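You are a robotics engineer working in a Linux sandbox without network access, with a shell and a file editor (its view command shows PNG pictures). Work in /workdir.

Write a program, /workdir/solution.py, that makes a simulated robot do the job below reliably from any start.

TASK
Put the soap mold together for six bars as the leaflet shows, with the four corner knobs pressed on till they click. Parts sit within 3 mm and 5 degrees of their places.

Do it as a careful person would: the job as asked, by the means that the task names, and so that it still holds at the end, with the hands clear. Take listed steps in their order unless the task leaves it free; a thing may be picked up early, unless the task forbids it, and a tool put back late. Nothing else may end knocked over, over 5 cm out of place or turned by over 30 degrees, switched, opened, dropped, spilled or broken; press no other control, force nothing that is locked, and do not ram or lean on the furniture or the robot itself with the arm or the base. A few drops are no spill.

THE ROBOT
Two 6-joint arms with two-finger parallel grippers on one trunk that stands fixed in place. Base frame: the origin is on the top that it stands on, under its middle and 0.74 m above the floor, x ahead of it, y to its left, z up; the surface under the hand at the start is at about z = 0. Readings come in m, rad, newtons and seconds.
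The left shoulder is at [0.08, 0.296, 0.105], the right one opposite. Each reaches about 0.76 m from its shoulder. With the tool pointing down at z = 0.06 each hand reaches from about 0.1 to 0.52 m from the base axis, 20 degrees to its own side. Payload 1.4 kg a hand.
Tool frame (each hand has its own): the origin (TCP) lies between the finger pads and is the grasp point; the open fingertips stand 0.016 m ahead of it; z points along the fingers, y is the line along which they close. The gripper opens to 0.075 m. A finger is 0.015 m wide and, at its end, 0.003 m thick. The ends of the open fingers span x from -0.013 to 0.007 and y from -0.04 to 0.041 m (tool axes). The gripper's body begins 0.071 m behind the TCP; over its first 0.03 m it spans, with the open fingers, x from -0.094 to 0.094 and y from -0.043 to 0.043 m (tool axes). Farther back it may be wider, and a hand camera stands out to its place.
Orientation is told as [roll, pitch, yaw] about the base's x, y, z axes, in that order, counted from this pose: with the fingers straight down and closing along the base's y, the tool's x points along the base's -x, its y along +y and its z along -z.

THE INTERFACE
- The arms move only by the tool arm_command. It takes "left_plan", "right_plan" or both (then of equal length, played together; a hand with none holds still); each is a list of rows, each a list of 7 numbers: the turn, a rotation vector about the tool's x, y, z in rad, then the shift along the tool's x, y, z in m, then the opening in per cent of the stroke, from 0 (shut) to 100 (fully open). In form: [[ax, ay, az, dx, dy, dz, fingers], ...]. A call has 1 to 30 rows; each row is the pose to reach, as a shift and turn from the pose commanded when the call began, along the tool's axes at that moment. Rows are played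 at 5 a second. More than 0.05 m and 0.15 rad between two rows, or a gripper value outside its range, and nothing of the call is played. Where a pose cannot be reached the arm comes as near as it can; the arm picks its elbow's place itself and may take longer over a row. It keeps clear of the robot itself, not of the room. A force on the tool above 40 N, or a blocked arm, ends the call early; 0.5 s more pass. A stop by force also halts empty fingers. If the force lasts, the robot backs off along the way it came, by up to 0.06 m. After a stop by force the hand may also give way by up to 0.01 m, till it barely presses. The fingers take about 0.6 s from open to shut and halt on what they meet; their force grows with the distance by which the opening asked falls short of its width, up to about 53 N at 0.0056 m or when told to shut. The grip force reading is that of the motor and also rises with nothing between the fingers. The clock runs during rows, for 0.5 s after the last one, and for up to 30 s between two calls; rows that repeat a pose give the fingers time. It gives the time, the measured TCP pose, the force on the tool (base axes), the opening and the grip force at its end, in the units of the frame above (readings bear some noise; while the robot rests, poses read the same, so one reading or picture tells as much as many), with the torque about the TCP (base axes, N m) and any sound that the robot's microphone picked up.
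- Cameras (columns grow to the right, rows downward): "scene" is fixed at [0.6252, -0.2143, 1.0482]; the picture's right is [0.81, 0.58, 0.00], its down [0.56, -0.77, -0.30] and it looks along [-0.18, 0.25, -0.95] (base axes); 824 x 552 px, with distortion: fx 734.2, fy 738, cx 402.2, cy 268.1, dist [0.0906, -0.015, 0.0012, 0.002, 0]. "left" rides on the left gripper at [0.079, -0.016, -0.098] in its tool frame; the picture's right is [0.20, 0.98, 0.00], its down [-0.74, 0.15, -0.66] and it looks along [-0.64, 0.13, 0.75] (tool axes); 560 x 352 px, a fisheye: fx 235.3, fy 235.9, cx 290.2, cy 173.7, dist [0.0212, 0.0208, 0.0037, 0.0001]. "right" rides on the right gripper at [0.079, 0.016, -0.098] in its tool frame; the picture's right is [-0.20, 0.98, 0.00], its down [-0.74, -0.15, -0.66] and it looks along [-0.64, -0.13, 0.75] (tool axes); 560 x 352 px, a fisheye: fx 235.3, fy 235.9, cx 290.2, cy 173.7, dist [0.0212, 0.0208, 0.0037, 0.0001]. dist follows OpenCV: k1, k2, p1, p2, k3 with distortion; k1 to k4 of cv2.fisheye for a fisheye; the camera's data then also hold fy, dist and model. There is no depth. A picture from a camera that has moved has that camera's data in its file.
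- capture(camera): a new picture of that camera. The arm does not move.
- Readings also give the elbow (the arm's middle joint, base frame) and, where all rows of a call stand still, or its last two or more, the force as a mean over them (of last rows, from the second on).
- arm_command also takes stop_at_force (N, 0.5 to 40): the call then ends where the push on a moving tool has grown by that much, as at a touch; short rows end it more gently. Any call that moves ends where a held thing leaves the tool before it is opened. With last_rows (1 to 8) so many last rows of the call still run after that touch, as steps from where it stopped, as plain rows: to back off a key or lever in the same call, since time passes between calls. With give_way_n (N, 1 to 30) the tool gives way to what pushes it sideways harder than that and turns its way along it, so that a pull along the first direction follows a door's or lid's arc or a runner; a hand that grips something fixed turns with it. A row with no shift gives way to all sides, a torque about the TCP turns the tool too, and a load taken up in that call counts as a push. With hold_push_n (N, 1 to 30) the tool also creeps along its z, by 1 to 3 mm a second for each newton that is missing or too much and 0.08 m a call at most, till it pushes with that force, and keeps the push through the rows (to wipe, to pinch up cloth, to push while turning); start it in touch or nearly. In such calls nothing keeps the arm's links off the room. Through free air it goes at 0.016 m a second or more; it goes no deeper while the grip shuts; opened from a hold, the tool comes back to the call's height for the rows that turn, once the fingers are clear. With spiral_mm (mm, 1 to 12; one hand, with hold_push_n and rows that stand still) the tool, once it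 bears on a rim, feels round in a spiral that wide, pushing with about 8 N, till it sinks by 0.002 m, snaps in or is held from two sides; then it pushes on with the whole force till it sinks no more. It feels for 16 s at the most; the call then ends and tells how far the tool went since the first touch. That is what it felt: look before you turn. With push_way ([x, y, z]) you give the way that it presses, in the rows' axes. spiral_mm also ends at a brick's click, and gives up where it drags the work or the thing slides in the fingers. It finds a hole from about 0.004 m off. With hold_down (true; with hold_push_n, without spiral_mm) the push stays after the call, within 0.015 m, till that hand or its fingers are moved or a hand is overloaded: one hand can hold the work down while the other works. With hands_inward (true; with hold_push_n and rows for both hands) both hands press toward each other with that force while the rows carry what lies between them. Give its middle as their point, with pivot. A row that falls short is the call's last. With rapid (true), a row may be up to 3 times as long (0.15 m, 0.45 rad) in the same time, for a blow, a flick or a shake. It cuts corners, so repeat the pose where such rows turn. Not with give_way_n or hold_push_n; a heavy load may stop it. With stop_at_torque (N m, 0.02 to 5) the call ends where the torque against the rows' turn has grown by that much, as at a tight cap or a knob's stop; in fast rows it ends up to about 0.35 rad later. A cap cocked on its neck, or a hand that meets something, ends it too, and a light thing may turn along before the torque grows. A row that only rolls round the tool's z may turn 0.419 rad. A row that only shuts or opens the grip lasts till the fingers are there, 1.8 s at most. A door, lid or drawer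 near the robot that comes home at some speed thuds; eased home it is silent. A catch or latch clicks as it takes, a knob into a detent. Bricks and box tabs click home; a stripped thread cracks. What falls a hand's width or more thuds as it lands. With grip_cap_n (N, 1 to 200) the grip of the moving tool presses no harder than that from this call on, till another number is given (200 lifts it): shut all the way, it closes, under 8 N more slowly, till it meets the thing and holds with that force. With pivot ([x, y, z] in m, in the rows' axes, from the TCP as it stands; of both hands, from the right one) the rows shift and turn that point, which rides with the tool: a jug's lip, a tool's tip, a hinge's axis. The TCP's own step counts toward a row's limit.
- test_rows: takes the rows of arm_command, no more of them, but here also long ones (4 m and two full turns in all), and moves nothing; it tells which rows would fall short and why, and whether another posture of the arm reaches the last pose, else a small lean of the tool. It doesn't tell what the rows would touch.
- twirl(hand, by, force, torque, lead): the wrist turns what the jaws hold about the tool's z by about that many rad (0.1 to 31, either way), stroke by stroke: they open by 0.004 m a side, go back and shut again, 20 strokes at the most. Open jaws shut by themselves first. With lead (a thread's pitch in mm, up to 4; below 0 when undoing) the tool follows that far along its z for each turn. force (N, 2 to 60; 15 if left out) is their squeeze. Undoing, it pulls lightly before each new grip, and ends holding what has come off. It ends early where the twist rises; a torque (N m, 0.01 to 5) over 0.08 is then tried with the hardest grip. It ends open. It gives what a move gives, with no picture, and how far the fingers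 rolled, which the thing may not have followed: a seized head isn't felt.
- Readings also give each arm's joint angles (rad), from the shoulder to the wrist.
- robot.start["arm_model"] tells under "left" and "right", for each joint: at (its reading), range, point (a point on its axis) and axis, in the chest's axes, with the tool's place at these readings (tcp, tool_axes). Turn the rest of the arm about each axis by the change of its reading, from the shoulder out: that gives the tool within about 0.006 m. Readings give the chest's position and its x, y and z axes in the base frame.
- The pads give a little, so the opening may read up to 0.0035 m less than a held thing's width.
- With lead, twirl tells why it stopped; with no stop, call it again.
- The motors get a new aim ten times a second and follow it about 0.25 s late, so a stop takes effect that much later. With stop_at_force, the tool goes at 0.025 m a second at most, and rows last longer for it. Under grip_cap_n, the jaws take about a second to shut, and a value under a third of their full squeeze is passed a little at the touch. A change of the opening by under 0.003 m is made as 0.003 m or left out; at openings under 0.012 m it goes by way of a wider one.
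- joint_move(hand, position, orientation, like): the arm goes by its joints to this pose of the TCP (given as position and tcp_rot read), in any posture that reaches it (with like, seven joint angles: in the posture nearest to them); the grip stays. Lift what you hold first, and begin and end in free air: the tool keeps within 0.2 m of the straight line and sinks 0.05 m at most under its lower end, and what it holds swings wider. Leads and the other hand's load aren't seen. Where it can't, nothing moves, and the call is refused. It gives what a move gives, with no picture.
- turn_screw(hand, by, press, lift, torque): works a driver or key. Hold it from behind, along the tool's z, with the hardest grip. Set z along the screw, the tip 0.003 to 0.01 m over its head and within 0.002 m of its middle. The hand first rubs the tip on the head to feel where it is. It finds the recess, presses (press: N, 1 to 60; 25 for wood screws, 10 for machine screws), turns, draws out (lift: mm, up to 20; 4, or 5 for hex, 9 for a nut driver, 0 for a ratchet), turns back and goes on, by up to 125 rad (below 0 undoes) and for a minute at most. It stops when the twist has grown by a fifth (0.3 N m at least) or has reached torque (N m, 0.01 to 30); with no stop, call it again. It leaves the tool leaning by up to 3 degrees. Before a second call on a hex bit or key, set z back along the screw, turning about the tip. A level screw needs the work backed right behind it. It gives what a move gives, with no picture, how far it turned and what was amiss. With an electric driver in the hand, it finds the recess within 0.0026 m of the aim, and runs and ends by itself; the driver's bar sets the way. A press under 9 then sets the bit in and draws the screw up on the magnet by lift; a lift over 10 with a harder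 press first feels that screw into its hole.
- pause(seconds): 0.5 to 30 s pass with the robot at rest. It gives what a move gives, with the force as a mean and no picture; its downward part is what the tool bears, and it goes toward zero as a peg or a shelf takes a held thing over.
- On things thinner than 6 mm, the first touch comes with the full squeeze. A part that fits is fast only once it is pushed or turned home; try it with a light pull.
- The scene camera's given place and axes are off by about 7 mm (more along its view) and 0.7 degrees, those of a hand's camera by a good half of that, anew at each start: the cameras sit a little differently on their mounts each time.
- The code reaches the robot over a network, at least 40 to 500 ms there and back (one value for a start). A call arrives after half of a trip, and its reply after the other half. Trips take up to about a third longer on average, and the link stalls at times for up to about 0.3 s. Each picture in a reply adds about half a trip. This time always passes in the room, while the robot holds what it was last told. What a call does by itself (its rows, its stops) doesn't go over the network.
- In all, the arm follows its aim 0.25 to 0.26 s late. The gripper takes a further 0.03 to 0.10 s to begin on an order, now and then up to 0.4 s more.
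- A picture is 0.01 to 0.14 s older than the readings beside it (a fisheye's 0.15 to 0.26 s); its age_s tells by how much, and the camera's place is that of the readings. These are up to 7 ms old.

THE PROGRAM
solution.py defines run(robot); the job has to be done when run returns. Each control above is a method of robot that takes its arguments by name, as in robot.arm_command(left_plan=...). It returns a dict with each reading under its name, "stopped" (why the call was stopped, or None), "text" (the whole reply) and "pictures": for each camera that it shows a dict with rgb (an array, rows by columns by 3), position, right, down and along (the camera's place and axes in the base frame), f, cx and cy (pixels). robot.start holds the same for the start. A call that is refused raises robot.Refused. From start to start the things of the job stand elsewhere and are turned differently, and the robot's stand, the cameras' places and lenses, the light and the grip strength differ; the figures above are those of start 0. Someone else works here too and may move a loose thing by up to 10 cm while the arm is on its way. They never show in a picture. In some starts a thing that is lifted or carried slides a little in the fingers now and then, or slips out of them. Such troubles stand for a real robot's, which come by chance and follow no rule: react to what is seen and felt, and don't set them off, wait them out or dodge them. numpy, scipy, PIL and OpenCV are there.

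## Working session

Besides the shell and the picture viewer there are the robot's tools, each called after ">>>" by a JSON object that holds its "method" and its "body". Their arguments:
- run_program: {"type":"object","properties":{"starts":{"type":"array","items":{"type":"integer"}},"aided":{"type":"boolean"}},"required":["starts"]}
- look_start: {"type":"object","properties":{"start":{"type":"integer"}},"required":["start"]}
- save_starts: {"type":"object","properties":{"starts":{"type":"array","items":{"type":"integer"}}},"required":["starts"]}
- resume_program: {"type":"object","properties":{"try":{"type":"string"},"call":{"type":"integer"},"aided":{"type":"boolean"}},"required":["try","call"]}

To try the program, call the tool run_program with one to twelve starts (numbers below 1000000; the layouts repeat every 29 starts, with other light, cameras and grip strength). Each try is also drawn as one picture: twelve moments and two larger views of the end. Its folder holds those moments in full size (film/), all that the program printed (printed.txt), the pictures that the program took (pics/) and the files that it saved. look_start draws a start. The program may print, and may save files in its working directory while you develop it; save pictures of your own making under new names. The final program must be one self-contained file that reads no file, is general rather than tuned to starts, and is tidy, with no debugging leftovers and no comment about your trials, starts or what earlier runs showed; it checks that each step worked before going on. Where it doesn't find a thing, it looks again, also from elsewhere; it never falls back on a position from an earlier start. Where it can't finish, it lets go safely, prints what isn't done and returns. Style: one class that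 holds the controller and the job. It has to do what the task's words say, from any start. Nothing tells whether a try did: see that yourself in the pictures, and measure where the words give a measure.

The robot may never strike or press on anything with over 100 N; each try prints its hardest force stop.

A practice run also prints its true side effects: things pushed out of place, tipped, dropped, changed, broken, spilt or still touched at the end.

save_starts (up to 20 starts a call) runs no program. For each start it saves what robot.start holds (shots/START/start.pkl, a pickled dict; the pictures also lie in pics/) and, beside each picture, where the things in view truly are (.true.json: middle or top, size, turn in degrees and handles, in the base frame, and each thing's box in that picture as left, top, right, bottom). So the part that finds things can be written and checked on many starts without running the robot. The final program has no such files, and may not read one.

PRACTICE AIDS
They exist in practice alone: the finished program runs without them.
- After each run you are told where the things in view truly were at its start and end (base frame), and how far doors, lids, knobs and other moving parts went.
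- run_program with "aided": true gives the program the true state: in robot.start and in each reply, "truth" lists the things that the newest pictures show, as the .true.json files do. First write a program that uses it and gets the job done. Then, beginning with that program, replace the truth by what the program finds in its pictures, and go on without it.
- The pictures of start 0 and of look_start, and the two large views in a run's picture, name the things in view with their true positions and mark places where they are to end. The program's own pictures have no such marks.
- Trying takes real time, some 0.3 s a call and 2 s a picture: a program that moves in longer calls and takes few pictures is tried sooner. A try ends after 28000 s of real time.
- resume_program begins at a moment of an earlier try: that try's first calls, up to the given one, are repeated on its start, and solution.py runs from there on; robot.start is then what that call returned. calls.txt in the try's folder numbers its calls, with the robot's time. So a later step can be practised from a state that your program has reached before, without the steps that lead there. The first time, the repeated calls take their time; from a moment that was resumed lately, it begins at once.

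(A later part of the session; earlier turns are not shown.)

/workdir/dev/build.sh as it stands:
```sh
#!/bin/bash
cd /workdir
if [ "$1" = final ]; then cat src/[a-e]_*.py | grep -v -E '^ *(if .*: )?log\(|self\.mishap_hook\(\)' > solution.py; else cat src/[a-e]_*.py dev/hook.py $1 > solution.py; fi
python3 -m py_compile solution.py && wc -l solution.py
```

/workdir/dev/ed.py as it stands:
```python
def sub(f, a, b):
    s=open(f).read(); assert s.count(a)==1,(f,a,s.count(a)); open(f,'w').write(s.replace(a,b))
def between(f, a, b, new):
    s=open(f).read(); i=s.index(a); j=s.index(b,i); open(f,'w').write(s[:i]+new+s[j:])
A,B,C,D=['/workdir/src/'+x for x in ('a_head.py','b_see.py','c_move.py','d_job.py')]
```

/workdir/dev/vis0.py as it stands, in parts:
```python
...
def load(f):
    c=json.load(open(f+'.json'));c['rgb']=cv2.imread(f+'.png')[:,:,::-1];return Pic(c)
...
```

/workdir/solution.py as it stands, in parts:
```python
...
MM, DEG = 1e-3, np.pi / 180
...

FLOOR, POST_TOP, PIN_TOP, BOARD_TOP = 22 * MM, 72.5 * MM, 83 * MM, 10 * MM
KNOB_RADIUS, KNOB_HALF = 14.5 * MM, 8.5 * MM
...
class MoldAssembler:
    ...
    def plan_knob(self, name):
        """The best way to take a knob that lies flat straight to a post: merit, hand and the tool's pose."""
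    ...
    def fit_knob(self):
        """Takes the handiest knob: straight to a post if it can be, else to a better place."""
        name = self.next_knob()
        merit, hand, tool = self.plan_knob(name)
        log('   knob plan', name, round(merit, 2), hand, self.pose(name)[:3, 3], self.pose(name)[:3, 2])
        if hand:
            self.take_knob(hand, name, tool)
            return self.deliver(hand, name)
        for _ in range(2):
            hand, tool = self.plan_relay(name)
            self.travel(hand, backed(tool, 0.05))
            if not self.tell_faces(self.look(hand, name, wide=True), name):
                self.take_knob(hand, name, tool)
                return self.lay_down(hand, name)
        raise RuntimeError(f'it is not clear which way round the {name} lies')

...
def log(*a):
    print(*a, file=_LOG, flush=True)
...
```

```bash
cd /workdir && grep -v "scene: \(long\|short\|leaf\|base\)" runs/035_start366/log.txt | cut -c1-170
```

```text
  #540 t=1278 left camera: base=0.66/104 cross_divider_2=0.70/25 cross_divider_3=0.77/24 long_board=0.82/170 short_board=0.81/374 leaflet=0.73/45
lookout left camera 540 [array([0.198, 0.054])]
lookout scene 542 [array([0.222, 0.028])]
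  #547 t=1301 right camera: base=0.64/260 long_wall_0=0.64/51 long_wall_1=0.93/89 long_divider_2=0.74/66 short_wall_1=0.72/23 cross_divider_2=0.84/48 cross_divider_3=0.74
lookout right camera 547 [array([0.2 , 0.06])]
lookout scene 549 [array([ 0.188, -0.16 ])]
  #553 t=1318 left camera: base=0.76/78 long_board=0.82/87 short_board=0.80/325 leaflet=0.56/112
lookout left camera 553 [array([0.198, 0.054])]
lookout scene 555 [array([0.222, 0.038])]
  #559 t=1333 right camera: base=0.62/225 long_wall_0=0.60/39 long_wall_1=0.95/95 long_divider_2=0.67/63 cross_divider_2=0.81/49 cross_divider_3=0.82/26 long_board=0.79/1
lookout right camera 559 [array([0.198, 0.06 ])]
lookout scene 561 [array([0.946, 0.046])]
  #565 t=1349 left camera: base=0.74/96 short_wall_0=0.86/36 long_board=0.76/35 short_board=0.74/206 leaflet=0.57/90
lookout left camera 565 [array([ 0.324, -0.07 ])]
lookout scene 567 [array([0.222, 0.038])]
  #570 t=1361 right camera: base=0.66/225 long_wall_0=0.60/35 long_wall_1=0.90/98 long_divider_2=0.76/73 cross_divider_2=0.76/53 cross_divider_3=0.84/27 long_board=0.81/8
lookout right camera 570 [array([ 0.304, -0.05 ])]
lookout scene 572 [array([0.198, 0.058])]
  #574 t=1368 right camera: base=0.68/133 long_wall_0=0.61/28 long_wall_1=0.91/59 long_divider_2=0.87/49 cross_divider_3=0.90/54
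lookout right camera 574 [array([ 0.348, -0.244])]
lookout scene 576 [array([0.198, 0.058])]
> survey #576 t=1370 []
   at base [ 0.412 -0.174] 117 | long board [0.796 0.08 ] -4 | short board [0.22 0.09] -4 knobs 1
> fit_knob #578 t=1376 []
> inspect #578 t=1376 ['knob 3']
  #581 t=1390 right camera: base=0.67/206 short_wall_0=0.90/61 long_board=0.72/136 short_board=0.69/464
     rests 0/19:-5 88/25:-7 88/25:-8 88/25:-6 88/25:-8 88/25:-11 88/25:-4
     rests 0/19:35 88/25:2 88/25:-0 88/25:20 88/25:17 88/25:2 88/25:4
  #581 t=1390 right camera: knob_3=0.90/130
     black 0.31
     face 0.96 46.43244 [-0.26 -0.67  0.7 ]
   knob plan knob 3 0.22 right [0.198 0.056 0.019] [-0.     0.002  1.   ]
> reach_for #581 t=1390 ['right', 'knob 3', 0.046, 0.05]
  #583 t=1394 right camera: knob_3=0.90/131 base=0.71/123 short_wall_0=0.86/31 long_board=0.76/173 short_board=0.72/417
  #585 t=1397 right camera: knob_3=0.87/143
     reach miss [-0.6  0.4  0.7]
> put_on #589 t=1404 ['right', 'knob 3']
  #591 t=1410 right camera: base=0.76/108 long_wall_0=0.81/156 long_divider_2=0.95/37 short_wall_1=0.86/64 cross_divider_2=0.94/30 cross_divider_3=0.79/58
  #594 t=1414 right camera: base=0.75/106 long_wall_0=0.81/170 long_divider_2=0.95/64 short_wall_1=0.88/82 cross_divider_2=0.91/45 cross_divider_3=0.92/74
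   aligned [ 0.  -0.  -0.1 -0.5  0.1 12.6]
   down 0 [ 0.  -0.3 -0.1  0.3  0.3  3.7]
   #602 arm_command None ['heard: snap']
   pressed 20 True [ 0.   1.1  0.  -2.2 -0.9 -5.9] [-0.8, 0.4, 17.0]
  #606 t=1432 right camera: knob_3=0.94/127 base=0.71/59 long_wall_0=0.87/137 short_wall_1=0.89/47 cross_divider_3=0.87/40
   end knob 3 [ 0.2  0.4 -0.   0.6 -0.1 -0.8]
> survey #606 t=1432 []
   at base [ 0.412 -0.174] 117 | long board [0.796 0.08 ] -4 | short board [0.22 0.09] -4 knobs 0
clock 1441.1 cpu 16.557164666
```

```bash
cd /workdir && dev/build.sh final && grep -n "log(\|mishap_hook\|open(\|print(\|pickle\|truth" solution.py; awk 'length>120{print FILENAME": "FNR}' solution.py; python3 -m pyflakes solution.py 2>&1 | head; python3 - <<'EOF'
import ast,re,collections
src=open('/workdir/solution.py').read();t=ast.parse(src)
words=collections.Counter(re.findall(r'\w+',src))
names=[n.name for n in ast.walk(t) if isinstance(n,ast.FunctionDef)]
for n in t.body:
    if isinstance(n,ast.Assign):
        names+=[x.id for tg in n.targets for x in ast.walk(tg) if isinstance(x,ast.Name)]
print('unused',[n for n in names if words[n]<2])
for f in ast.walk(t):
    if isinstance(f,ast.FunctionDef):
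        st={x.id for x in ast.walk(f) if isinstance(x,ast.Name) and isinstance(x.ctx,ast.Store)}|{a.arg for a in f.args.args}
        ld={x.id for x in ast.walk(f) if isinstance(x,ast.Name) and isinstance(x.ctx,ast.Load)}
        if st-ld-{'_','self'}: print(f.name,st-ld-{'_','self'})
attrs=collections.Counter(re.findall(r'self\.(\w+)',src));print([a for a,c in attrs.items() if c==1 and a not in names])
EOF
grep -n "#" solution.py | grep -v -- "-----"
```

```text
2191 solution.py
453:            'white': np.clip(np.log(np.minimum(red, grey)), -0.1, 0.5),
455:            'dark': -np.log(np.maximum(red, np.maximum(green, blue)))}
757:        for grade in np.round(np.linspace(np.clip(np.log(sizes.max() / 3.75) / np.log(1.5), 0, 4), 0, 3)):
2166:        print(f"Gave up, as {reason or 'nothing brings the job on'}. Not done: {', '.join(undone)}.")
2179:                    return print('The mold is put together.')
python3.13: No module named pyflakes
unused ['__init__', 'PIN_TOP']
fit_knob {'merit'}
[]
295:    radius, half = KNOB_RADIUS - 0.3 * MM, KNOB_HALF - 0.4 * MM  # its rims are rounded
854:            if name == 'leaflet':  # it stands along a wall, and its print shows from the front only
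```

```bash
cd /workdir/dev && python3 - <<'EOF'
from ed import *
sub(A,"FLOOR, POST_TOP, PIN_TOP, BOARD_TOP = 22 * MM, 72.5 * MM, 83 * MM, 10 * MM","FLOOR, POST_TOP, BOARD_TOP = 22 * MM, 72.5 * MM, 10 * MM")
sub(D,"        merit, hand, tool = self.plan_knob(name)\n        log('   knob plan', name, round(merit, 2), hand,","        _, hand, tool = self.plan_knob(name)\n        log('   knob plan', name, round(_, 2), hand,")
EOF
cd /workdir && dev/build.sh final && rm -rf /tmp/src_036 && cp -r src /tmp/src_036 && md5sum solution.py
```

```text
2191 solution.py
dfa827f99dc16d3ab266998aae1b006f  solution.py
```

>>> {"method": "run_program", "body": {"starts": [406,407,410,412,414,416,417,421,422,425,426,433]}}

```text
start 406: the program ran to its end; ended at 844 s after 435 calls; force stops 0; side effects: none; picture: runs/036_start406/film.png
truly, at the start (base frame, m): soap mold base middle [0.538, -0.007, 0.042], turned -95.0 degrees; long mold wall middle [0.779, 0.03, 0.035], turned 2.0 degrees; short mold wall middle [0.157, 0.139, 0.035], turned 86.0 degrees; cross divider middle [0.26, 0.131, 0.045], turned 86.0 degrees; long mold wall middle [0.776, 0.1, 0.035], turned 2.0 degrees; short mold wall middle [0.208, 0.135, 0.035], turned 86.0 degrees; cross divider middle [0.312, 0.127, 0.045], turned 86.0 degrees; long divider middle [0.773, 0.17, 0.035], turned 2.0 degrees; corner knob middle [0.145, -0.006, 0.019], turned 118.0 degrees; corner knob middle [0.2, 0.025, 0.019], turned -4.0 degrees; corner knob middle [0.117, 0.109, 0.019], turned 144.0 degrees; corner knob middle [0.352, 0.142, 0.015], turned 154.0 degrees; soap mold leaflet middle [0.491, 0.348, 0.133], turned 0.0 degrees; parts board middle [0.225, 0.089, 0.012], turned -4.0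 degrees; parts board middle [0.776, 0.095, 0.012], turned 2.0 degrees
truly, at the end (base frame, m): soap mold base middle [0.422, -0.178, 0.042], turned -47.0 degrees; long mold wall middle [0.38, -0.217, 0.047], turned -47.0 degrees; short mold wall middle [0.36, -0.112, 0.047], turned 43.0 degrees; cross divider middle [0.401, -0.158, 0.057], turned 43.0 degrees; long mold wall middle [0.463, -0.14, 0.047], turned -47.0 degrees; short mold wall middle [0.483, -0.244, 0.047], turned 43.0 degrees; cross divider middle [0.442, -0.2, 0.057], turned 43.0 degrees; long divider middle [0.422, -0.179, 0.047], turned -47.0 degrees; corner knob middle [0.319, -0.15, 0.081], turned 71.0 degrees; corner knob middle [0.442, -0.282, 0.081], turned -68.0 degrees; corner knob middle [0.401, -0.074, 0.081], turned 43.0 degrees; corner knob middle [0.524, -0.206, 0.081], turned 63.0 degrees; soap mold leaflet middle [0.491, 0.348, 0.133], turned 0.0 degrees; parts board middle [0.221, 0.089, 0.012], turned -4.0 degrees
The mold is put together.

start 407: the program ran to its end; ended at 818 s after 452 calls; force stops 0; side effects: none; picture: runs/036_start407/film.png
truly, at the start (base frame, m): soap mold base middle [0.506, 0.084, 0.042], turned -62.0 degrees; long mold wall middle [0.765, 0.02, 0.035], turned -3.0 degrees; short mold wall middle [0.153, 0.138, 0.035], turned 90.0 degrees; cross divider middle [0.257, 0.138, 0.045], turned 90.0 degrees; long mold wall middle [0.768, 0.09, 0.035], turned -3.0 degrees; short mold wall middle [0.205, 0.138, 0.035], turned 90.0 degrees; cross divider middle [0.309, 0.138, 0.045], turned 90.0 degrees; long divider middle [0.772, 0.16, 0.035], turned -3.0 degrees; corner knob middle [0.165, 0.222, 0.015], turned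 2.0 degrees; corner knob middle [0.153, -0.011, 0.019], turned -68.0 degrees; corner knob middle [0.337, 0.031, 0.019], turned -60.0 degrees; corner knob middle [0.191, 0.05, 0.019], turned -138.0 degrees; soap mold leaflet middle [0.47, 0.345, 0.133], turned 0.0 degrees; parts board middle [0.225, 0.093, 0.012], turned 0.0 degrees; parts board middle [0.768, 0.085, 0.012], turned -3.0 degrees
truly, at the end (base frame, m): soap mold base middle [0.435, -0.147, 0.042], turned -40.0 degrees; long mold wall middle [0.398, -0.19, 0.047], turned -40.0 degrees; short mold wall middle [0.365, -0.09, 0.047], turned 50.0 degrees; cross divider middle [0.413, -0.128, 0.057], turned 49.0 degrees; long mold wall middle [0.471, -0.104, 0.047], turned -40.0 degrees; short mold wall middle [0.504, -0.205, 0.047], turned 50.0 degrees; cross divider middle [0.457, -0.165, 0.057], turned 50.0 degrees; long divider middle [0.434, -0.147, 0.047], turned -40.0 degrees; corner knob middle [0.54, -0.163, 0.081], turned -154.0 degrees; corner knob middle [0.33, -0.132, 0.081], turned -99.0 degrees; corner knob middle [0.402, -0.047, 0.081], turned -81.0 degrees; corner knob middle [0.468, -0.248, 0.081], turned 155.0 degrees; soap mold leaflet middle [0.47, 0.345, 0.133], turned 0.0 degrees; parts board middle [0.223, 0.093, 0.012], turned 0.0 degrees
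The mold is put together.

start 410: the program ran to its end; ended at 1434 s after 617 calls; force stops 0; side effects: none; picture: runs/036_start410/film.png
truly, at the start (base frame, m): soap mold base middle [0.539, 0.015, 0.042], turned -109.0 degrees; long mold wall middle [0.775, 0.028, 0.035], turned 0.0 degrees; short mold wall middle [0.153, 0.138, 0.035], turned 90.0 degrees; cross divider middle [0.257, 0.138, 0.045], turned 90.0 degrees; long mold wall middle [0.775, 0.098, 0.035], turned 0.0 degrees; short mold wall middle [0.205, 0.138, 0.035], turned 90.0 degrees; cross divider middle [0.309, 0.138, 0.045], turned 90.0 degrees; long divider middle [0.775, 0.168, 0.035], turned 0.0 degrees; corner knob middle [0.347, 0.076, 0.016], turned -94.0 degrees; corner knob middle [0.35, 0.172, 0.014], turned 63.0 degrees; corner knob middle [0.203, 0.035, 0.019], turned -15.0 degrees; corner knob middle [0.103, 0.157, 0.015], turned -118.0 degrees; soap mold leaflet middle [0.455, 0.338, 0.133], turned -2.0 degrees; parts board middle [0.225, 0.093, 0.012], turned 0.0 degrees; parts board middle [0.775, 0.093, 0.012], turned 0.0 degrees
truly, at the end (base frame, m): soap mold base middle [0.444, -0.161, 0.042], turned -74.0 degrees; long mold wall middle [0.499, -0.146, 0.047], turned -74.0 degrees; short mold wall middle [0.42, -0.074, 0.047], turned -164.0 degrees; cross divider middle [0.452, -0.189, 0.057], turned 15.0 degrees; long mold wall middle [0.39, -0.176, 0.047], turned -74.0 degrees; short mold wall middle [0.468, -0.248, 0.047], turned 16.0 degrees; cross divider middle [0.437, -0.133, 0.057], turned 15.0 degrees; long divider middle [0.444, -0.161, 0.047], turned -74.0 degrees; corner knob middle [0.366, -0.089, 0.081], turned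 177.0 degrees; corner knob middle [0.474, -0.059, 0.081], turned -68.0 degrees; corner knob middle [0.414, -0.263, 0.081], turned -79.0 degrees; corner knob middle [0.522, -0.233, 0.081], turned -179.0 degrees; soap mold leaflet middle [0.455, 0.338, 0.133], turned -2.0 degrees; parts board middle [0.224, 0.093, 0.012], turned 0.0 degrees
The mold is put together.

start 412: the program ran to its end; ended at 980 s after 488 calls; force stops 0; side effects: none; picture: runs/036_start412/film.png
truly, at the start (base frame, m): soap mold base middle [0.517, 0.041, 0.042], turned 123.0 degrees; long mold wall middle [0.781, 0.024, 0.035], turned -5.0 degrees; short mold wall middle [0.154, 0.134, 0.035], turned 93.0 degrees; cross divider middle [0.258, 0.141, 0.045], turned 93.0 degrees; long mold wall middle [0.787, 0.094, 0.035], turned -5.0 degrees; short mold wall middle [0.206, 0.138, 0.035], turned 93.0 degrees; cross divider middle [0.31, 0.144, 0.045], turned 93.0 degrees; long divider middle [0.793, 0.164, 0.035], turned -5.0 degrees; corner knob middle [0.195, 0.046, 0.019], turned -15.0 degrees; corner knob middle [0.109, 0.034, 0.015], turned 91.0 degrees; corner knob middle [0.265, 0.031, 0.019], turned 3.0 degrees; corner knob middle [0.359, 0.214, 0.014], turned -83.0 degrees; soap mold leaflet middle [0.456, 0.348, 0.133], turned -1.0 degrees; parts board middle [0.229, 0.094, 0.012], turned 3.0 degrees
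truly, at the end (base frame, m): soap mold base middle [0.419, -0.171, 0.042], turned 100.0 degrees; long mold wall middle [0.475, -0.161, 0.047], turned -80.0 degrees; short mold wall middle [0.435, -0.26, 0.047], turned 10.0 degrees; cross divider middle [0.425, -0.2, 0.057], turned 10.0 degrees; long mold wall middle [0.364, -0.181, 0.047], turned -80.0 degrees; short mold wall middle [0.402, -0.082, 0.047], turned 10.0 degrees; cross divider middle [0.414, -0.143, 0.057], turned 11.0 degrees; long divider middle [0.419, -0.172, 0.047], turned -80.0 degrees; corner knob middle [0.348, -0.092, 0.081], turned -38.0 degrees; corner knob middle [0.38, -0.269, 0.081], turned -97.0 degrees; corner knob middle [0.49, -0.249, 0.081], turned -47.0 degrees; corner knob middle [0.458, -0.072, 0.081], turned -164.0 degrees; soap mold leaflet middle [0.456, 0.348, 0.133], turned -1.0 degrees; parts board middle [0.229, 0.094, 0.012], turned 3.0 degrees
The mold is put together.

start 414: the program ran to its end; ended at 846 s after 447 calls; force stops 0; side effects: none; picture: runs/036_start414/film.png
truly, at the start (base frame, m): soap mold base middle [0.501, 0.086, 0.042], turned 145.0 degrees; long mold wall middle [0.773, 0.027, 0.035], turned 2.0 degrees; short mold wall middle [0.151, 0.151, 0.035], turned 86.0 degrees; cross divider middle [0.255, 0.143, 0.045], turned 86.0 degrees; long mold wall middle [0.771, 0.097, 0.035], turned 2.0 degrees; short mold wall middle [0.203, 0.147, 0.035], turned 86.0 degrees; cross divider middle [0.306, 0.139, 0.045], turned 86.0 degrees; long divider middle [0.769, 0.167, 0.035], turned 2.0 degrees; corner knob middle [0.111, 0.184, 0.019], turned -99.0 degrees; corner knob middle [0.111, 0.126, 0.019], turned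 156.0 degrees; corner knob middle [0.199, 0.062, 0.019], turned -160.0 degrees; corner knob middle [0.124, 0.053, 0.019], turned 152.0 degrees; soap mold leaflet middle [0.521, 0.349, 0.133], turned 0.0 degrees; parts board middle [0.219, 0.101, 0.012], turned -4.0 degrees; parts board middle [0.771, 0.092, 0.012], turned 2.0 degrees
truly, at the end (base frame, m): soap mold base middle [0.445, -0.162, 0.042], turned 131.0 degrees; long mold wall middle [0.402, -0.199, 0.047], turned -49.0 degrees; short mold wall middle [0.387, -0.093, 0.047], turned 41.0 degrees; cross divider middle [0.426, -0.14, 0.057], turned 41.0 degrees; long mold wall middle [0.488, -0.125, 0.047], turned -49.0 degrees; short mold wall middle [0.505, -0.231, 0.047], turned 41.0 degrees; cross divider middle [0.465, -0.184, 0.057], turned 40.0 degrees; long divider middle [0.446, -0.162, 0.047], turned -49.0 degrees; corner knob middle [0.546, -0.194, 0.081], turned -150.0 degrees; corner knob middle [0.429, -0.058, 0.081], turned 115.0 degrees; corner knob middle [0.461, -0.267, 0.081], turned 141.0 degrees; corner knob middle [0.344, -0.131, 0.081], turned 99.0 degrees; parts board middle [0.218, 0.101, 0.012], turned -4.0 degrees; soap mold leaflet middle [0.521, 0.349, 0.133], turned 0.0 degrees
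The mold is put together.

start 416: the program ran to its end; ended at 1082 s after 555 calls; force stops 0; side effects: none; picture: runs/036_start416/film.png
truly, at the start (base frame, m): soap mold base middle [0.506, -0.011, 0.042], turned 168.0 degrees; long mold wall middle [0.767, 0.018, 0.035], turned -3.0 degrees; short mold wall middle [0.153, 0.138, 0.035], turned 90.0 degrees; cross divider middle [0.257, 0.138, 0.045], turned 90.0 degrees; long mold wall middle [0.771, 0.088, 0.035], turned -3.0 degrees; short mold wall middle [0.205, 0.138, 0.035], turned 90.0 degrees; cross divider middle [0.309, 0.138, 0.045], turned 90.0 degrees; long divider middle [0.775, 0.158, 0.035], turned -3.0 degrees; corner knob middle [0.101, 0.002, 0.014], turned 13.0 degrees; corner knob middle [0.35, 0.184, 0.014], turned 43.0 degrees; corner knob middle [0.137, 0.22, 0.015], turned 87.0 degrees; corner knob middle [0.331, -0.011, 0.019], turned 58.0 degrees; soap mold leaflet middle [0.395, 0.349, 0.133], turned -1.0 degrees; parts board middle [0.225, 0.093, 0.012], turned 0.0 degrees; parts board middle [0.771, 0.083, 0.012], turned -3.0 degrees
truly, at the end (base frame, m): soap mold base middle [0.449, -0.173, 0.042], turned 113.0 degrees; long mold wall middle [0.501, -0.15, 0.047], turned -67.0 degrees; short mold wall middle [0.413, -0.09, 0.047], turned 23.0 degrees; cross divider middle [0.437, -0.147, 0.057], turned 24.0 degrees; long mold wall middle [0.398, -0.195, 0.047], turned -67.0 degrees; short mold wall middle [0.485, -0.256, 0.047], turned 23.0 degrees; cross divider middle [0.461, -0.199, 0.057], turned 24.0 degrees; long divider middle [0.449, -0.173, 0.047], turned -66.0 degrees; corner knob middle [0.434, -0.277, 0.081], turned -103.0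 degrees; corner knob middle [0.537, -0.233, 0.081], turned 165.0 degrees; corner knob middle [0.465, -0.068, 0.081], turned -149.0 degrees; corner knob middle [0.362, -0.112, 0.081], turned 48.0 degrees; soap mold leaflet middle [0.395, 0.349, 0.133], turned -1.0 degrees; parts board middle [0.223, 0.093, 0.012], turned 0.0 degrees
The mold is put together.

start 417: the program ran to its end; ended at 820 s after 447 calls; force stops 0; side effects: none; picture: runs/036_start417/film.png
truly, at the start (base frame, m): soap mold base middle [0.454, 0.086, 0.042], turned 101.0 degrees; long mold wall middle [0.75, 0.024, 0.035], turned -11.0 degrees; short mold wall middle [0.153, 0.138, 0.035], turned 90.0 degrees; cross divider middle [0.257, 0.138, 0.045], turned 90.0 degrees; long mold wall middle [0.764, 0.092, 0.035], turned -11.0 degrees; short mold wall middle [0.205, 0.138, 0.035], turned 90.0 degrees; cross divider middle [0.309, 0.138, 0.045], turned 90.0 degrees; long divider middle [0.777, 0.161, 0.035], turned -11.0 degrees; corner knob middle [0.153, 0.028, 0.019], turned 0.0 degrees; corner knob middle [0.099, 0.109, 0.014], turned 26.0 degrees; corner knob middle [0.257, 0.028, 0.019], turned 0.0 degrees; corner knob middle [0.309, 0.028, 0.019], turned 0.0 degrees; soap mold leaflet middle [0.488, 0.352, 0.133], turned 0.0 degrees; parts board middle [0.225, 0.093, 0.012], turned 0.0 degrees; parts board middle [0.763, 0.087, 0.012], turned -11.0 degrees
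truly, at the end (base frame, m): soap mold base middle [0.451, -0.155, 0.042], turned 117.0 degrees; long mold wall middle [0.501, -0.129, 0.047], turned -63.0 degrees; short mold wall middle [0.409, -0.075, 0.047], turned 27.0 degrees; cross divider middle [0.438, -0.129, 0.057], turned 27.0 degrees; long mold wall middle [0.4, -0.18, 0.047], turned -63.0 degrees; short mold wall middle [0.492, -0.235, 0.047], turned 27.0 degrees; cross divider middle [0.465, -0.181, 0.057], turned 27.0 degrees; long divider middle [0.451, -0.155, 0.047], turned -63.0 degrees; corner knob middle [0.36, -0.101, 0.081], turned -47.0 degrees; corner knob middle [0.442, -0.261, 0.081], turned 24.0 degrees; corner knob middle [0.46, -0.049, 0.081], turned -42.0 degrees; corner knob middle [0.542, -0.209, 0.081], turned -45.0 degrees; soap mold leaflet middle [0.488, 0.352, 0.133], turned 0.0 degrees; parts board middle [0.213, 0.088, 0.012], turned -2.0 degrees
The mold is put together.

start 421: the program ran to its end; ended at 743 s after 416 calls; force stops 0; side effects: none; picture: runs/036_start421/film.png
truly, at the start (base frame, m): soap mold base middle [0.493, 0.009, 0.042], turned -179.0 degrees; long mold wall middle [0.761, 0.032, 0.035], turned -4.0 degrees; short mold wall middle [0.153, 0.138, 0.035], turned 90.0 degrees; cross divider middle [0.257, 0.138, 0.045], turned 90.0 degrees; long mold wall middle [0.766, 0.102, 0.035], turned -4.0 degrees; short mold wall middle [0.205, 0.138, 0.035], turned 90.0 degrees; cross divider middle [0.309, 0.138, 0.045], turned 90.0 degrees; long divider middle [0.77, 0.171, 0.035], turned -4.0 degrees; corner knob middle [0.121, 0.054, 0.019], turned 92.0 degrees; corner knob middle [0.205, 0.028, 0.019], turned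 0.0 degrees; corner knob middle [0.257, 0.028, 0.019], turned 0.0 degrees; corner knob middle [0.309, 0.028, 0.019], turned 0.0 degrees; soap mold leaflet middle [0.405, 0.347, 0.133], turned 2.0 degrees; parts board middle [0.225, 0.093, 0.012], turned 0.0 degrees; parts board middle [0.765, 0.097, 0.012], turned -4.0 degrees
truly, at the end (base frame, m): soap mold base middle [0.451, -0.192, 0.042], turned 123.0 degrees; long mold wall middle [0.404, -0.223, 0.047], turned -57.0 degrees; short mold wall middle [0.402, -0.116, 0.047], turned 33.0 degrees; cross divider middle [0.436, -0.168, 0.057], turned 33.0 degrees; long mold wall middle [0.499, -0.162, 0.047], turned -57.0 degrees; short mold wall middle [0.499, -0.268, 0.047], turned 33.0 degrees; cross divider middle [0.467, -0.218, 0.057], turned 33.0 degrees; long divider middle [0.452, -0.193, 0.047], turned -57.0 degrees; corner knob middle [0.449, -0.086, 0.081], turned 44.0 degrees; corner knob middle [0.547, -0.237, 0.081], turned -58.0 degrees; corner knob middle [0.355, -0.147, 0.081], turned -25.0 degrees; corner knob middle [0.453, -0.298, 0.081], turned -45.0 degrees; soap mold leaflet middle [0.405, 0.347, 0.133], turned 2.0 degrees; parts board middle [0.222, 0.093, 0.012], turned 0.0 degrees
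The mold is put together.

start 422: the program ran to its end; ended at 1052 s after 500 calls; force stops 0; side effects: none; picture: runs/036_start422/film.png
truly, at the start (base frame, m): soap mold base middle [0.515, 0.082, 0.042], turned -2.0 degrees; long mold wall middle [0.762, 0.029, 0.035], turned -2.0 degrees; short mold wall middle [0.153, 0.138, 0.035], turned 90.0 degrees; cross divider middle [0.257, 0.138, 0.045], turned 90.0 degrees; long mold wall middle [0.764, 0.099, 0.035], turned -2.0 degrees; short mold wall middle [0.205, 0.138, 0.035], turned 90.0 degrees; cross divider middle [0.309, 0.138, 0.045], turned 90.0 degrees; long divider middle [0.767, 0.169, 0.035], turned -2.0 degrees; corner knob middle [0.139, 0.036, 0.019], turned 137.0 degrees; corner knob middle [0.115, 0.094, 0.019], turned 82.0 degrees; corner knob middle [0.257, 0.028, 0.019], turned 0.0 degrees; corner knob middle [0.362, 0.018, 0.014], turned 115.0 degrees; soap mold leaflet middle [0.474, 0.342, 0.133], turned -2.0 degrees; parts board middle [0.225, 0.093, 0.012], turned 0.0 degrees; parts board middle [0.764, 0.094, 0.012], turned -2.0 degrees
truly, at the end (base frame, m): soap mold base middle [0.412, -0.157, 0.042], turned -34.0 degrees; long mold wall middle [0.38, -0.203, 0.047], turned -34.0 degrees; short mold wall middle [0.337, -0.106, 0.047], turned 56.0 degrees; cross divider middle [0.388, -0.141, 0.057], turned 56.0 degrees; cross divider middle [0.435, -0.174, 0.057], turned 56.0 degrees; long divider middle [0.411, -0.157, 0.047], turned -34.0 degrees; corner knob middle [0.454, -0.254, 0.081], turned 65.0 degrees; corner knob middle [0.518, -0.162, 0.081], turned 13.0 degrees; corner knob middle [0.306, -0.153, 0.081], turned 152.0 degrees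; soap mold leaflet middle [0.474, 0.342, 0.133], turned -2.0 degrees; parts board middle [0.225, 0.093, 0.012], turned 0.0 degrees
The mold is put together.

start 425: the program ran to its end; ended at 865 s after 454 calls; force stops 0; side effects: none; picture: runs/036_start425/film.png
truly, at the start (base frame, m): soap mold base middle [0.505, 0.094, 0.042], turned 170.0 degrees; long mold wall middle [0.795, 0.041, 0.035], turned 1.0 degrees; short mold wall middle [0.153, 0.138, 0.035], turned 90.0 degrees; cross divider middle [0.257, 0.138, 0.045], turned 90.0 degrees; long mold wall middle [0.794, 0.111, 0.035], turned 1.0 degrees; short mold wall middle [0.205, 0.138, 0.035], turned 90.0 degrees; cross divider middle [0.309, 0.138, 0.045], turned 90.0 degrees; long divider middle [0.793, 0.181, 0.035], turned 1.0 degrees; corner knob middle [0.134, 0.056, 0.019], turned -69.0 degrees; corner knob middle [0.35, 0.208, 0.014], turned 14.0 degrees; corner knob middle [0.22, 0.023, 0.019], turned -90.0 degrees; corner knob middle [0.309, 0.028, 0.019], turned 0.0 degrees; soap mold leaflet middle [0.529, 0.347, 0.133], turned 0.0 degrees; parts board middle [0.225, 0.093, 0.012], turned 0.0 degrees; parts board middle [0.794, 0.106, 0.012], turned 1.0 degrees
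truly, at the end (base frame, m): soap mold base middle [0.445, -0.169, 0.042], turned 116.0 degrees; long mold wall middle [0.496, -0.144, 0.047], turned -64.0 degrees; short mold wall middle [0.405, -0.088, 0.047], turned 26.0 degrees; cross divider middle [0.433, -0.143, 0.057], turned 26.0 degrees; long mold wall middle [0.394, -0.194, 0.047], turned -64.0 degrees; short mold wall middle [0.485, -0.25, 0.047], turned 26.0 degrees; cross divider middle [0.459, -0.195, 0.057], turned 26.0 degrees; long divider middle [0.446, -0.169, 0.047], turned -64.0 degrees; corner knob middle [0.355, -0.114, 0.081], turned -116.0 degrees; corner knob middle [0.536, -0.225, 0.081], turned -17.0 degrees; corner knob middle [0.435, -0.275, 0.081], turned -152.0 degrees; corner knob middle [0.455, -0.064, 0.081], turned -23.0 degrees; parts board middle [0.224, 0.093, 0.012], turned 0.0 degrees; soap mold leaflet middle [0.529, 0.347, 0.133], turned 0.0 degrees
The mold is put together.

start 426: the program ran to its end; ended at 1246 s after 618 calls; force stops 0; side effects: none; picture: runs/036_start426/film.png
truly, at the start (base frame, m): soap mold base middle [0.514, 0.101, 0.042], turned -170.0 degrees; long mold wall middle [0.784, 0.028, 0.035], turned -8.0 degrees; short mold wall middle [0.141, 0.15, 0.035], turned 81.0 degrees; cross divider middle [0.244, 0.133, 0.045], turned 81.0 degrees; long mold wall middle [0.793, 0.097, 0.035], turned -8.0 degrees; short mold wall middle [0.192, 0.141, 0.035], turned 81.0 degrees; cross divider middle [0.295, 0.125, 0.045], turned 81.0 degrees; long divider middle [0.802, 0.166, 0.035], turned -8.0 degrees; corner knob middle [0.124, 0.063, 0.019], turned -138.0 degrees; corner knob middle [0.175, 0.033, 0.019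], turned -9.0 degrees; corner knob middle [0.112, 0.209, 0.019], turned -82.0 degrees; corner knob middle [0.348, 0.079, 0.009], turned -71.0 degrees; soap mold leaflet middle [0.5, 0.343, 0.133], turned 0.0 degrees; parts board middle [0.205, 0.094, 0.012], turned -9.0 degrees; parts board middle [0.792, 0.092, 0.012], turned -8.0 degrees
truly, at the end (base frame, m): soap mold base middle [0.362, -0.19, 0.042], turned 112.0 degrees; long mold wall middle [0.414, -0.169, 0.047], turned -68.0 degrees; short mold wall middle [0.327, -0.106, 0.047], turned 22.0 degrees; cross divider middle [0.372, -0.217, 0.057], turned 22.0 degrees; long mold wall middle [0.309, -0.211, 0.047], turned -68.0 degrees; short mold wall middle [0.395, -0.274, 0.047], turned 22.0 degrees; cross divider middle [0.35, -0.163, 0.057], turned 22.0 degrees; long divider middle [0.362, -0.19, 0.047], turned -68.0 degrees; corner knob middle [0.343, -0.295, 0.081], turned 144.0 degrees; corner knob middle [0.447, -0.253, 0.081], turned -69.0 degrees; corner knob middle [0.38, -0.086, 0.081], turned -111.0 degrees; corner knob middle [0.276, -0.128, 0.081], turned -83.0 degrees; soap mold leaflet middle [0.5, 0.343, 0.133], turned 0.0 degrees; parts board middle [0.205, 0.094, 0.012], turned -9.0 degrees
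The mold is put together.

start 433: the program ran to its end; ended at 888 s after 483 calls; force stops 0; side effects: none; picture: runs/036_start433/film.png
truly, at the start (base frame, m): soap mold base middle [0.504, 0.017, 0.042], turned -111.0 degrees; long mold wall middle [0.769, 0.04, 0.035], turned 3.0 degrees; short mold wall middle [0.153, 0.138, 0.035], turned 90.0 degrees; cross divider middle [0.257, 0.138, 0.045], turned 90.0 degrees; long mold wall middle [0.765, 0.11, 0.035], turned 3.0 degrees; short mold wall middle [0.205, 0.138, 0.035], turned 90.0 degrees; cross divider middle [0.309, 0.138, 0.045], turned 90.0 degrees; long divider middle [0.762, 0.18, 0.035], turned 3.0 degrees; corner knob middle [0.206, 0.223, 0.014], turned 171.0 degrees; corner knob middle [0.125, 0.012, 0.019], turned 84.0 degrees; corner knob middle [0.102, 0.1, 0.015], turned 71.0 degrees; corner knob middle [0.333, 0.012, 0.019], turned 150.0 degrees; soap mold leaflet middle [0.516, 0.349, 0.133], turned -1.0 degrees; parts board middle [0.225, 0.093, 0.012], turned 0.0 degrees; parts board middle [0.766, 0.105, 0.012], turned 3.0 degrees
truly, at the end (base frame, m): soap mold base middle [0.44, -0.157, 0.042], turned -67.0 degrees; long mold wall middle [0.493, -0.135, 0.047], turned -67.0 degrees; short mold wall middle [0.405, -0.073, 0.047], turned 23.0 degrees; cross divider middle [0.429, -0.13, 0.057], turned 23.0 degrees; long mold wall middle [0.388, -0.179, 0.047], turned -67.0 degrees; short mold wall middle [0.474, -0.241, 0.047], turned 23.0 degrees; cross divider middle [0.451, -0.185, 0.057], turned 23.0 degrees; long divider middle [0.44, -0.157, 0.047], turned -68.0 degrees; corner knob middle [0.526, -0.218, 0.081], turned -57.0 degrees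; corner knob middle [0.354, -0.095, 0.081], turned 34.0 degrees; corner knob middle [0.457, -0.052, 0.081], turned -178.0 degrees; corner knob middle [0.423, -0.261, 0.081], turned 104.0 degrees; parts board middle [0.22, 0.091, 0.012], turned -2.0 degrees; soap mold leaflet middle [0.516, 0.349, 0.133], turned -1.0 degrees
The mold is put together.
```

View /workdir/runs/036_start422/film.png

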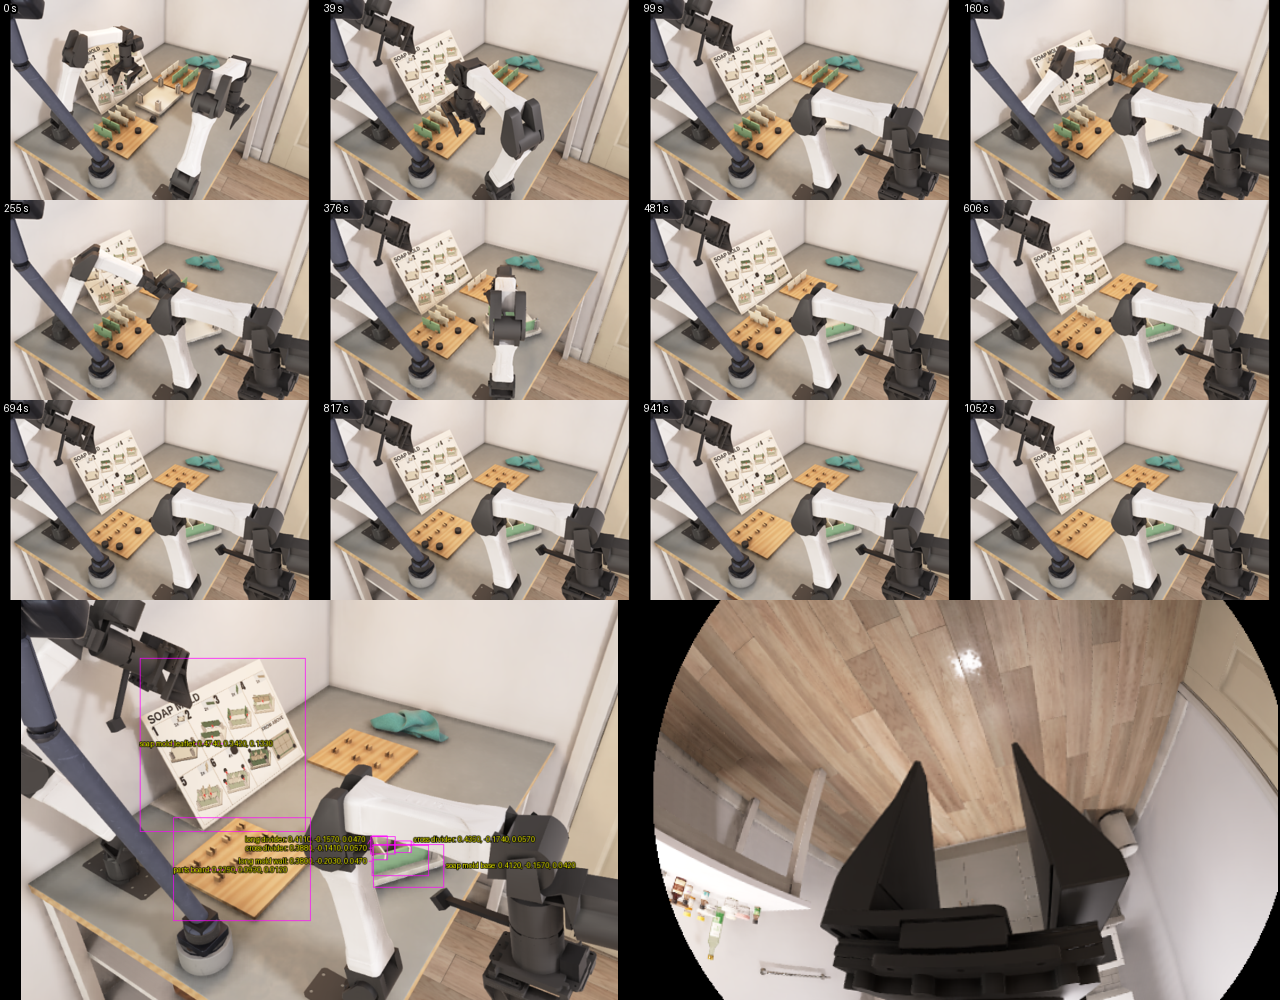

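```bash
cd /workdir/runs && ls 036_start422 036_start422/film; ls 036_start422/pics | tail -12; head -3 036_start422/calls.txt; for d in 036_*; do echo $d $(grep -c . $d/calls.txt) $(awk '{print $4}' $d/calls.txt | sort | uniq -c | tr '\n' ' '); done
```

```text
036_start422:
calls.txt
film
film.png
pics
printed.txt
solution.py

036_start422/film:
00_0s.png
01_39s.png
02_99s.png
03_160s.png
04_255s.png
05_376s.png
06_481s.png
07_606s.png
08_694s.png
09_817s.png
10_941s.png
11_1052s.png
520_right.json
520_right.png
522_right.json
522_right.png
529_right.json
529_right.png
532_right.json
532_right.png
543_right.json
543_right.png
546_scene.json
546_scene.png
1 0.8 s joint_move
2 5.3 s arm_command
3 5.5 s capture
036_start406 435 330 arm_command 103 capture 2 joint_move
036_start407 452 343 arm_command 106 capture 2 joint_move 1 test_rows
036_start410 617 462 arm_command 153 capture 2 joint_move
036_start412 488 369 arm_command 116 capture 2 joint_move 1 test_rows
036_start414 447 337 arm_command 108 capture 2 joint_move
036_start416 555 419 arm_command 132 capture 2 joint_move 2 test_rows
036_start417 447 339 arm_command 106 capture 2 joint_move
036_start421 416 313 arm_command 101 capture 2 joint_move
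036_start422 500 382 arm_command 116 capture 2 joint_move
036_start425 454 340 arm_command 112 capture 2 joint_move
036_start426 618 475 arm_command 139 capture 2 joint_move 2 test_rows
036_start433 483 365 arm_command 116 capture 2 joint_move
```

```bash
cd /workdir/runs/036_start422/pics && python3 - <<'EOF'
import cv2,glob,numpy as np
f=sorted(glob.glob('*_right.png'))
pick=[f[-1],f[-3],f[-7],f[-8]]
print(pick)
ims=[cv2.resize(cv2.imread(x),None,fx=1.4,fy=1.4,interpolation=cv2.INTER_CUBIC) for x in pick]
cv2.imwrite('/tmp/a.png',np.vstack([np.hstack(ims[:2]),np.hstack(ims[2:])]))
EOF
```

```text
['543_right.png', '529_right.png', '507_right.png', '500_right.png']
```

View /tmp/a.png

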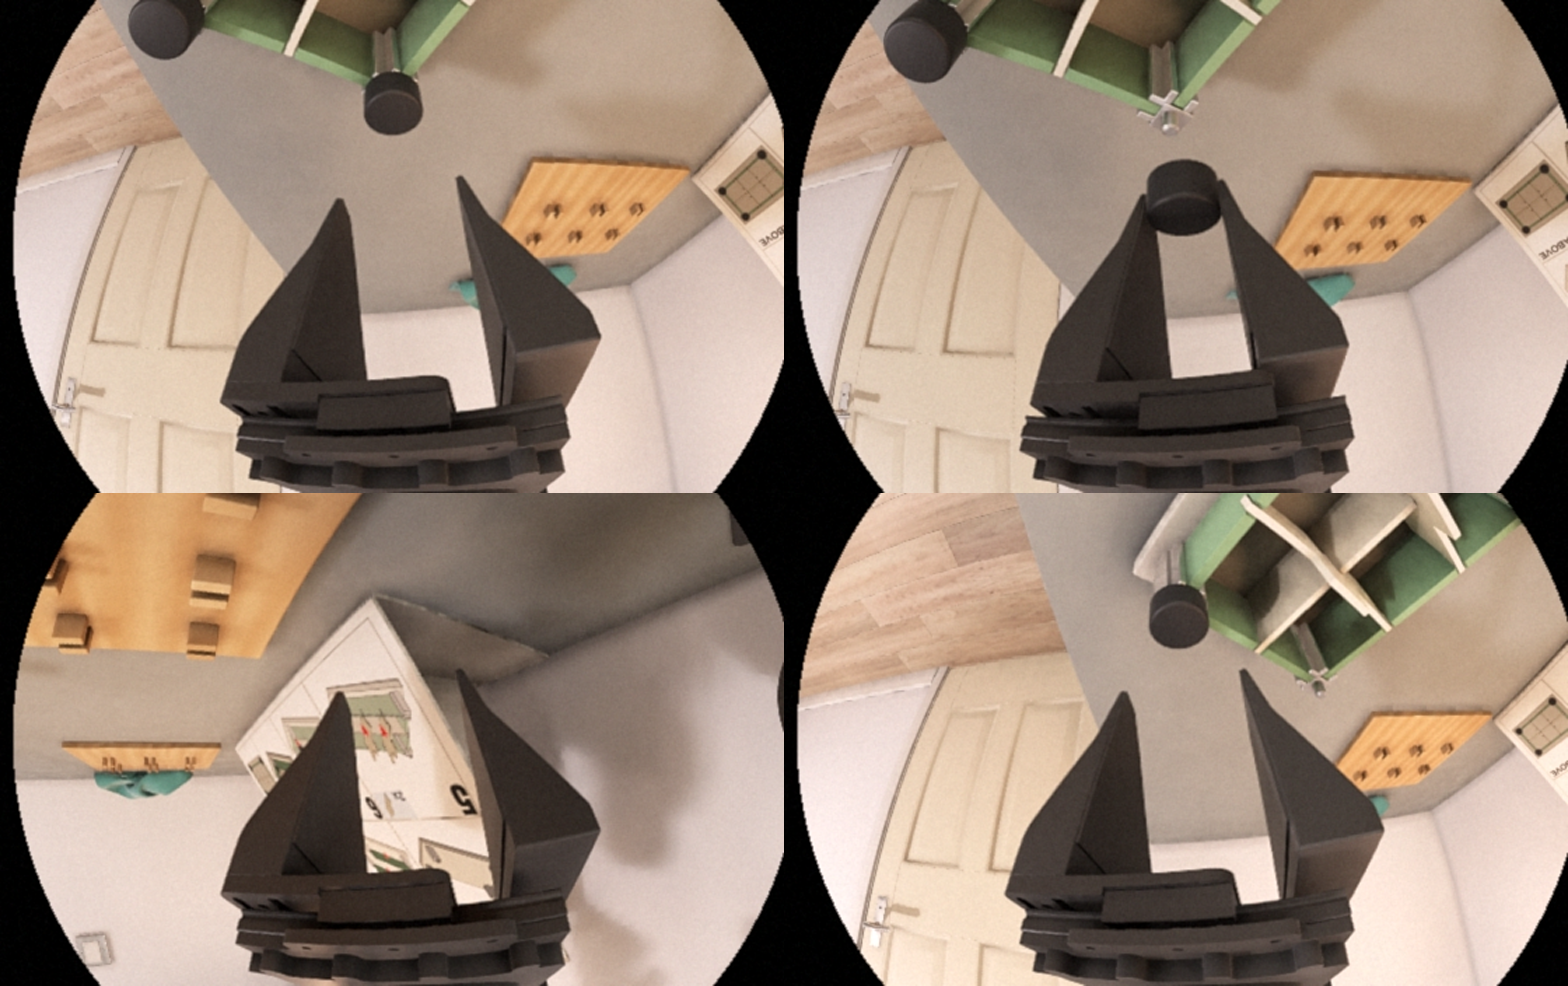

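```bash
cd /workdir/runs && python3 - <<'EOF'
import cv2,glob,numpy as np,json
def tile(files,cols,size):
    ims=[]
    for x in files:
        im=cv2.resize(cv2.imread(x),size,interpolation=cv2.INTER_AREA);cv2.putText(im,x.split('/')[-1][:-4],(4,16),0,.55,(0,0,255),2);ims.append(im)
    while len(ims)%cols: ims.append(0*ims[0])
    return np.vstack([np.hstack(ims[i:i+cols]) for i in range(0,len(ims),cols)])
f=sorted(glob.glob('036_start422/pics/*_right.png'))
P={x:np.array(json.load(open(x[:-3]+'json'))['position']) for x in f}
near=[x for x in f if int(x.split('/')[-1][:3])>330 and np.hypot(*(P[x][:2]-[0.37,-0.06]))<0.09]
print(near)
cv2.imwrite('/tmp/a.png',tile(near[-6:],3,(560,352)))
f=sorted(glob.glob('036_start410/pics/*_scene.png'));print(len(f))
cv2.imwrite('/tmp/b.png',tile(f[2:27],5,(380,255)))
EOF
```

```text
['036_start422/pics/341_right.png', '036_start422/pics/350_right.png']
23
```

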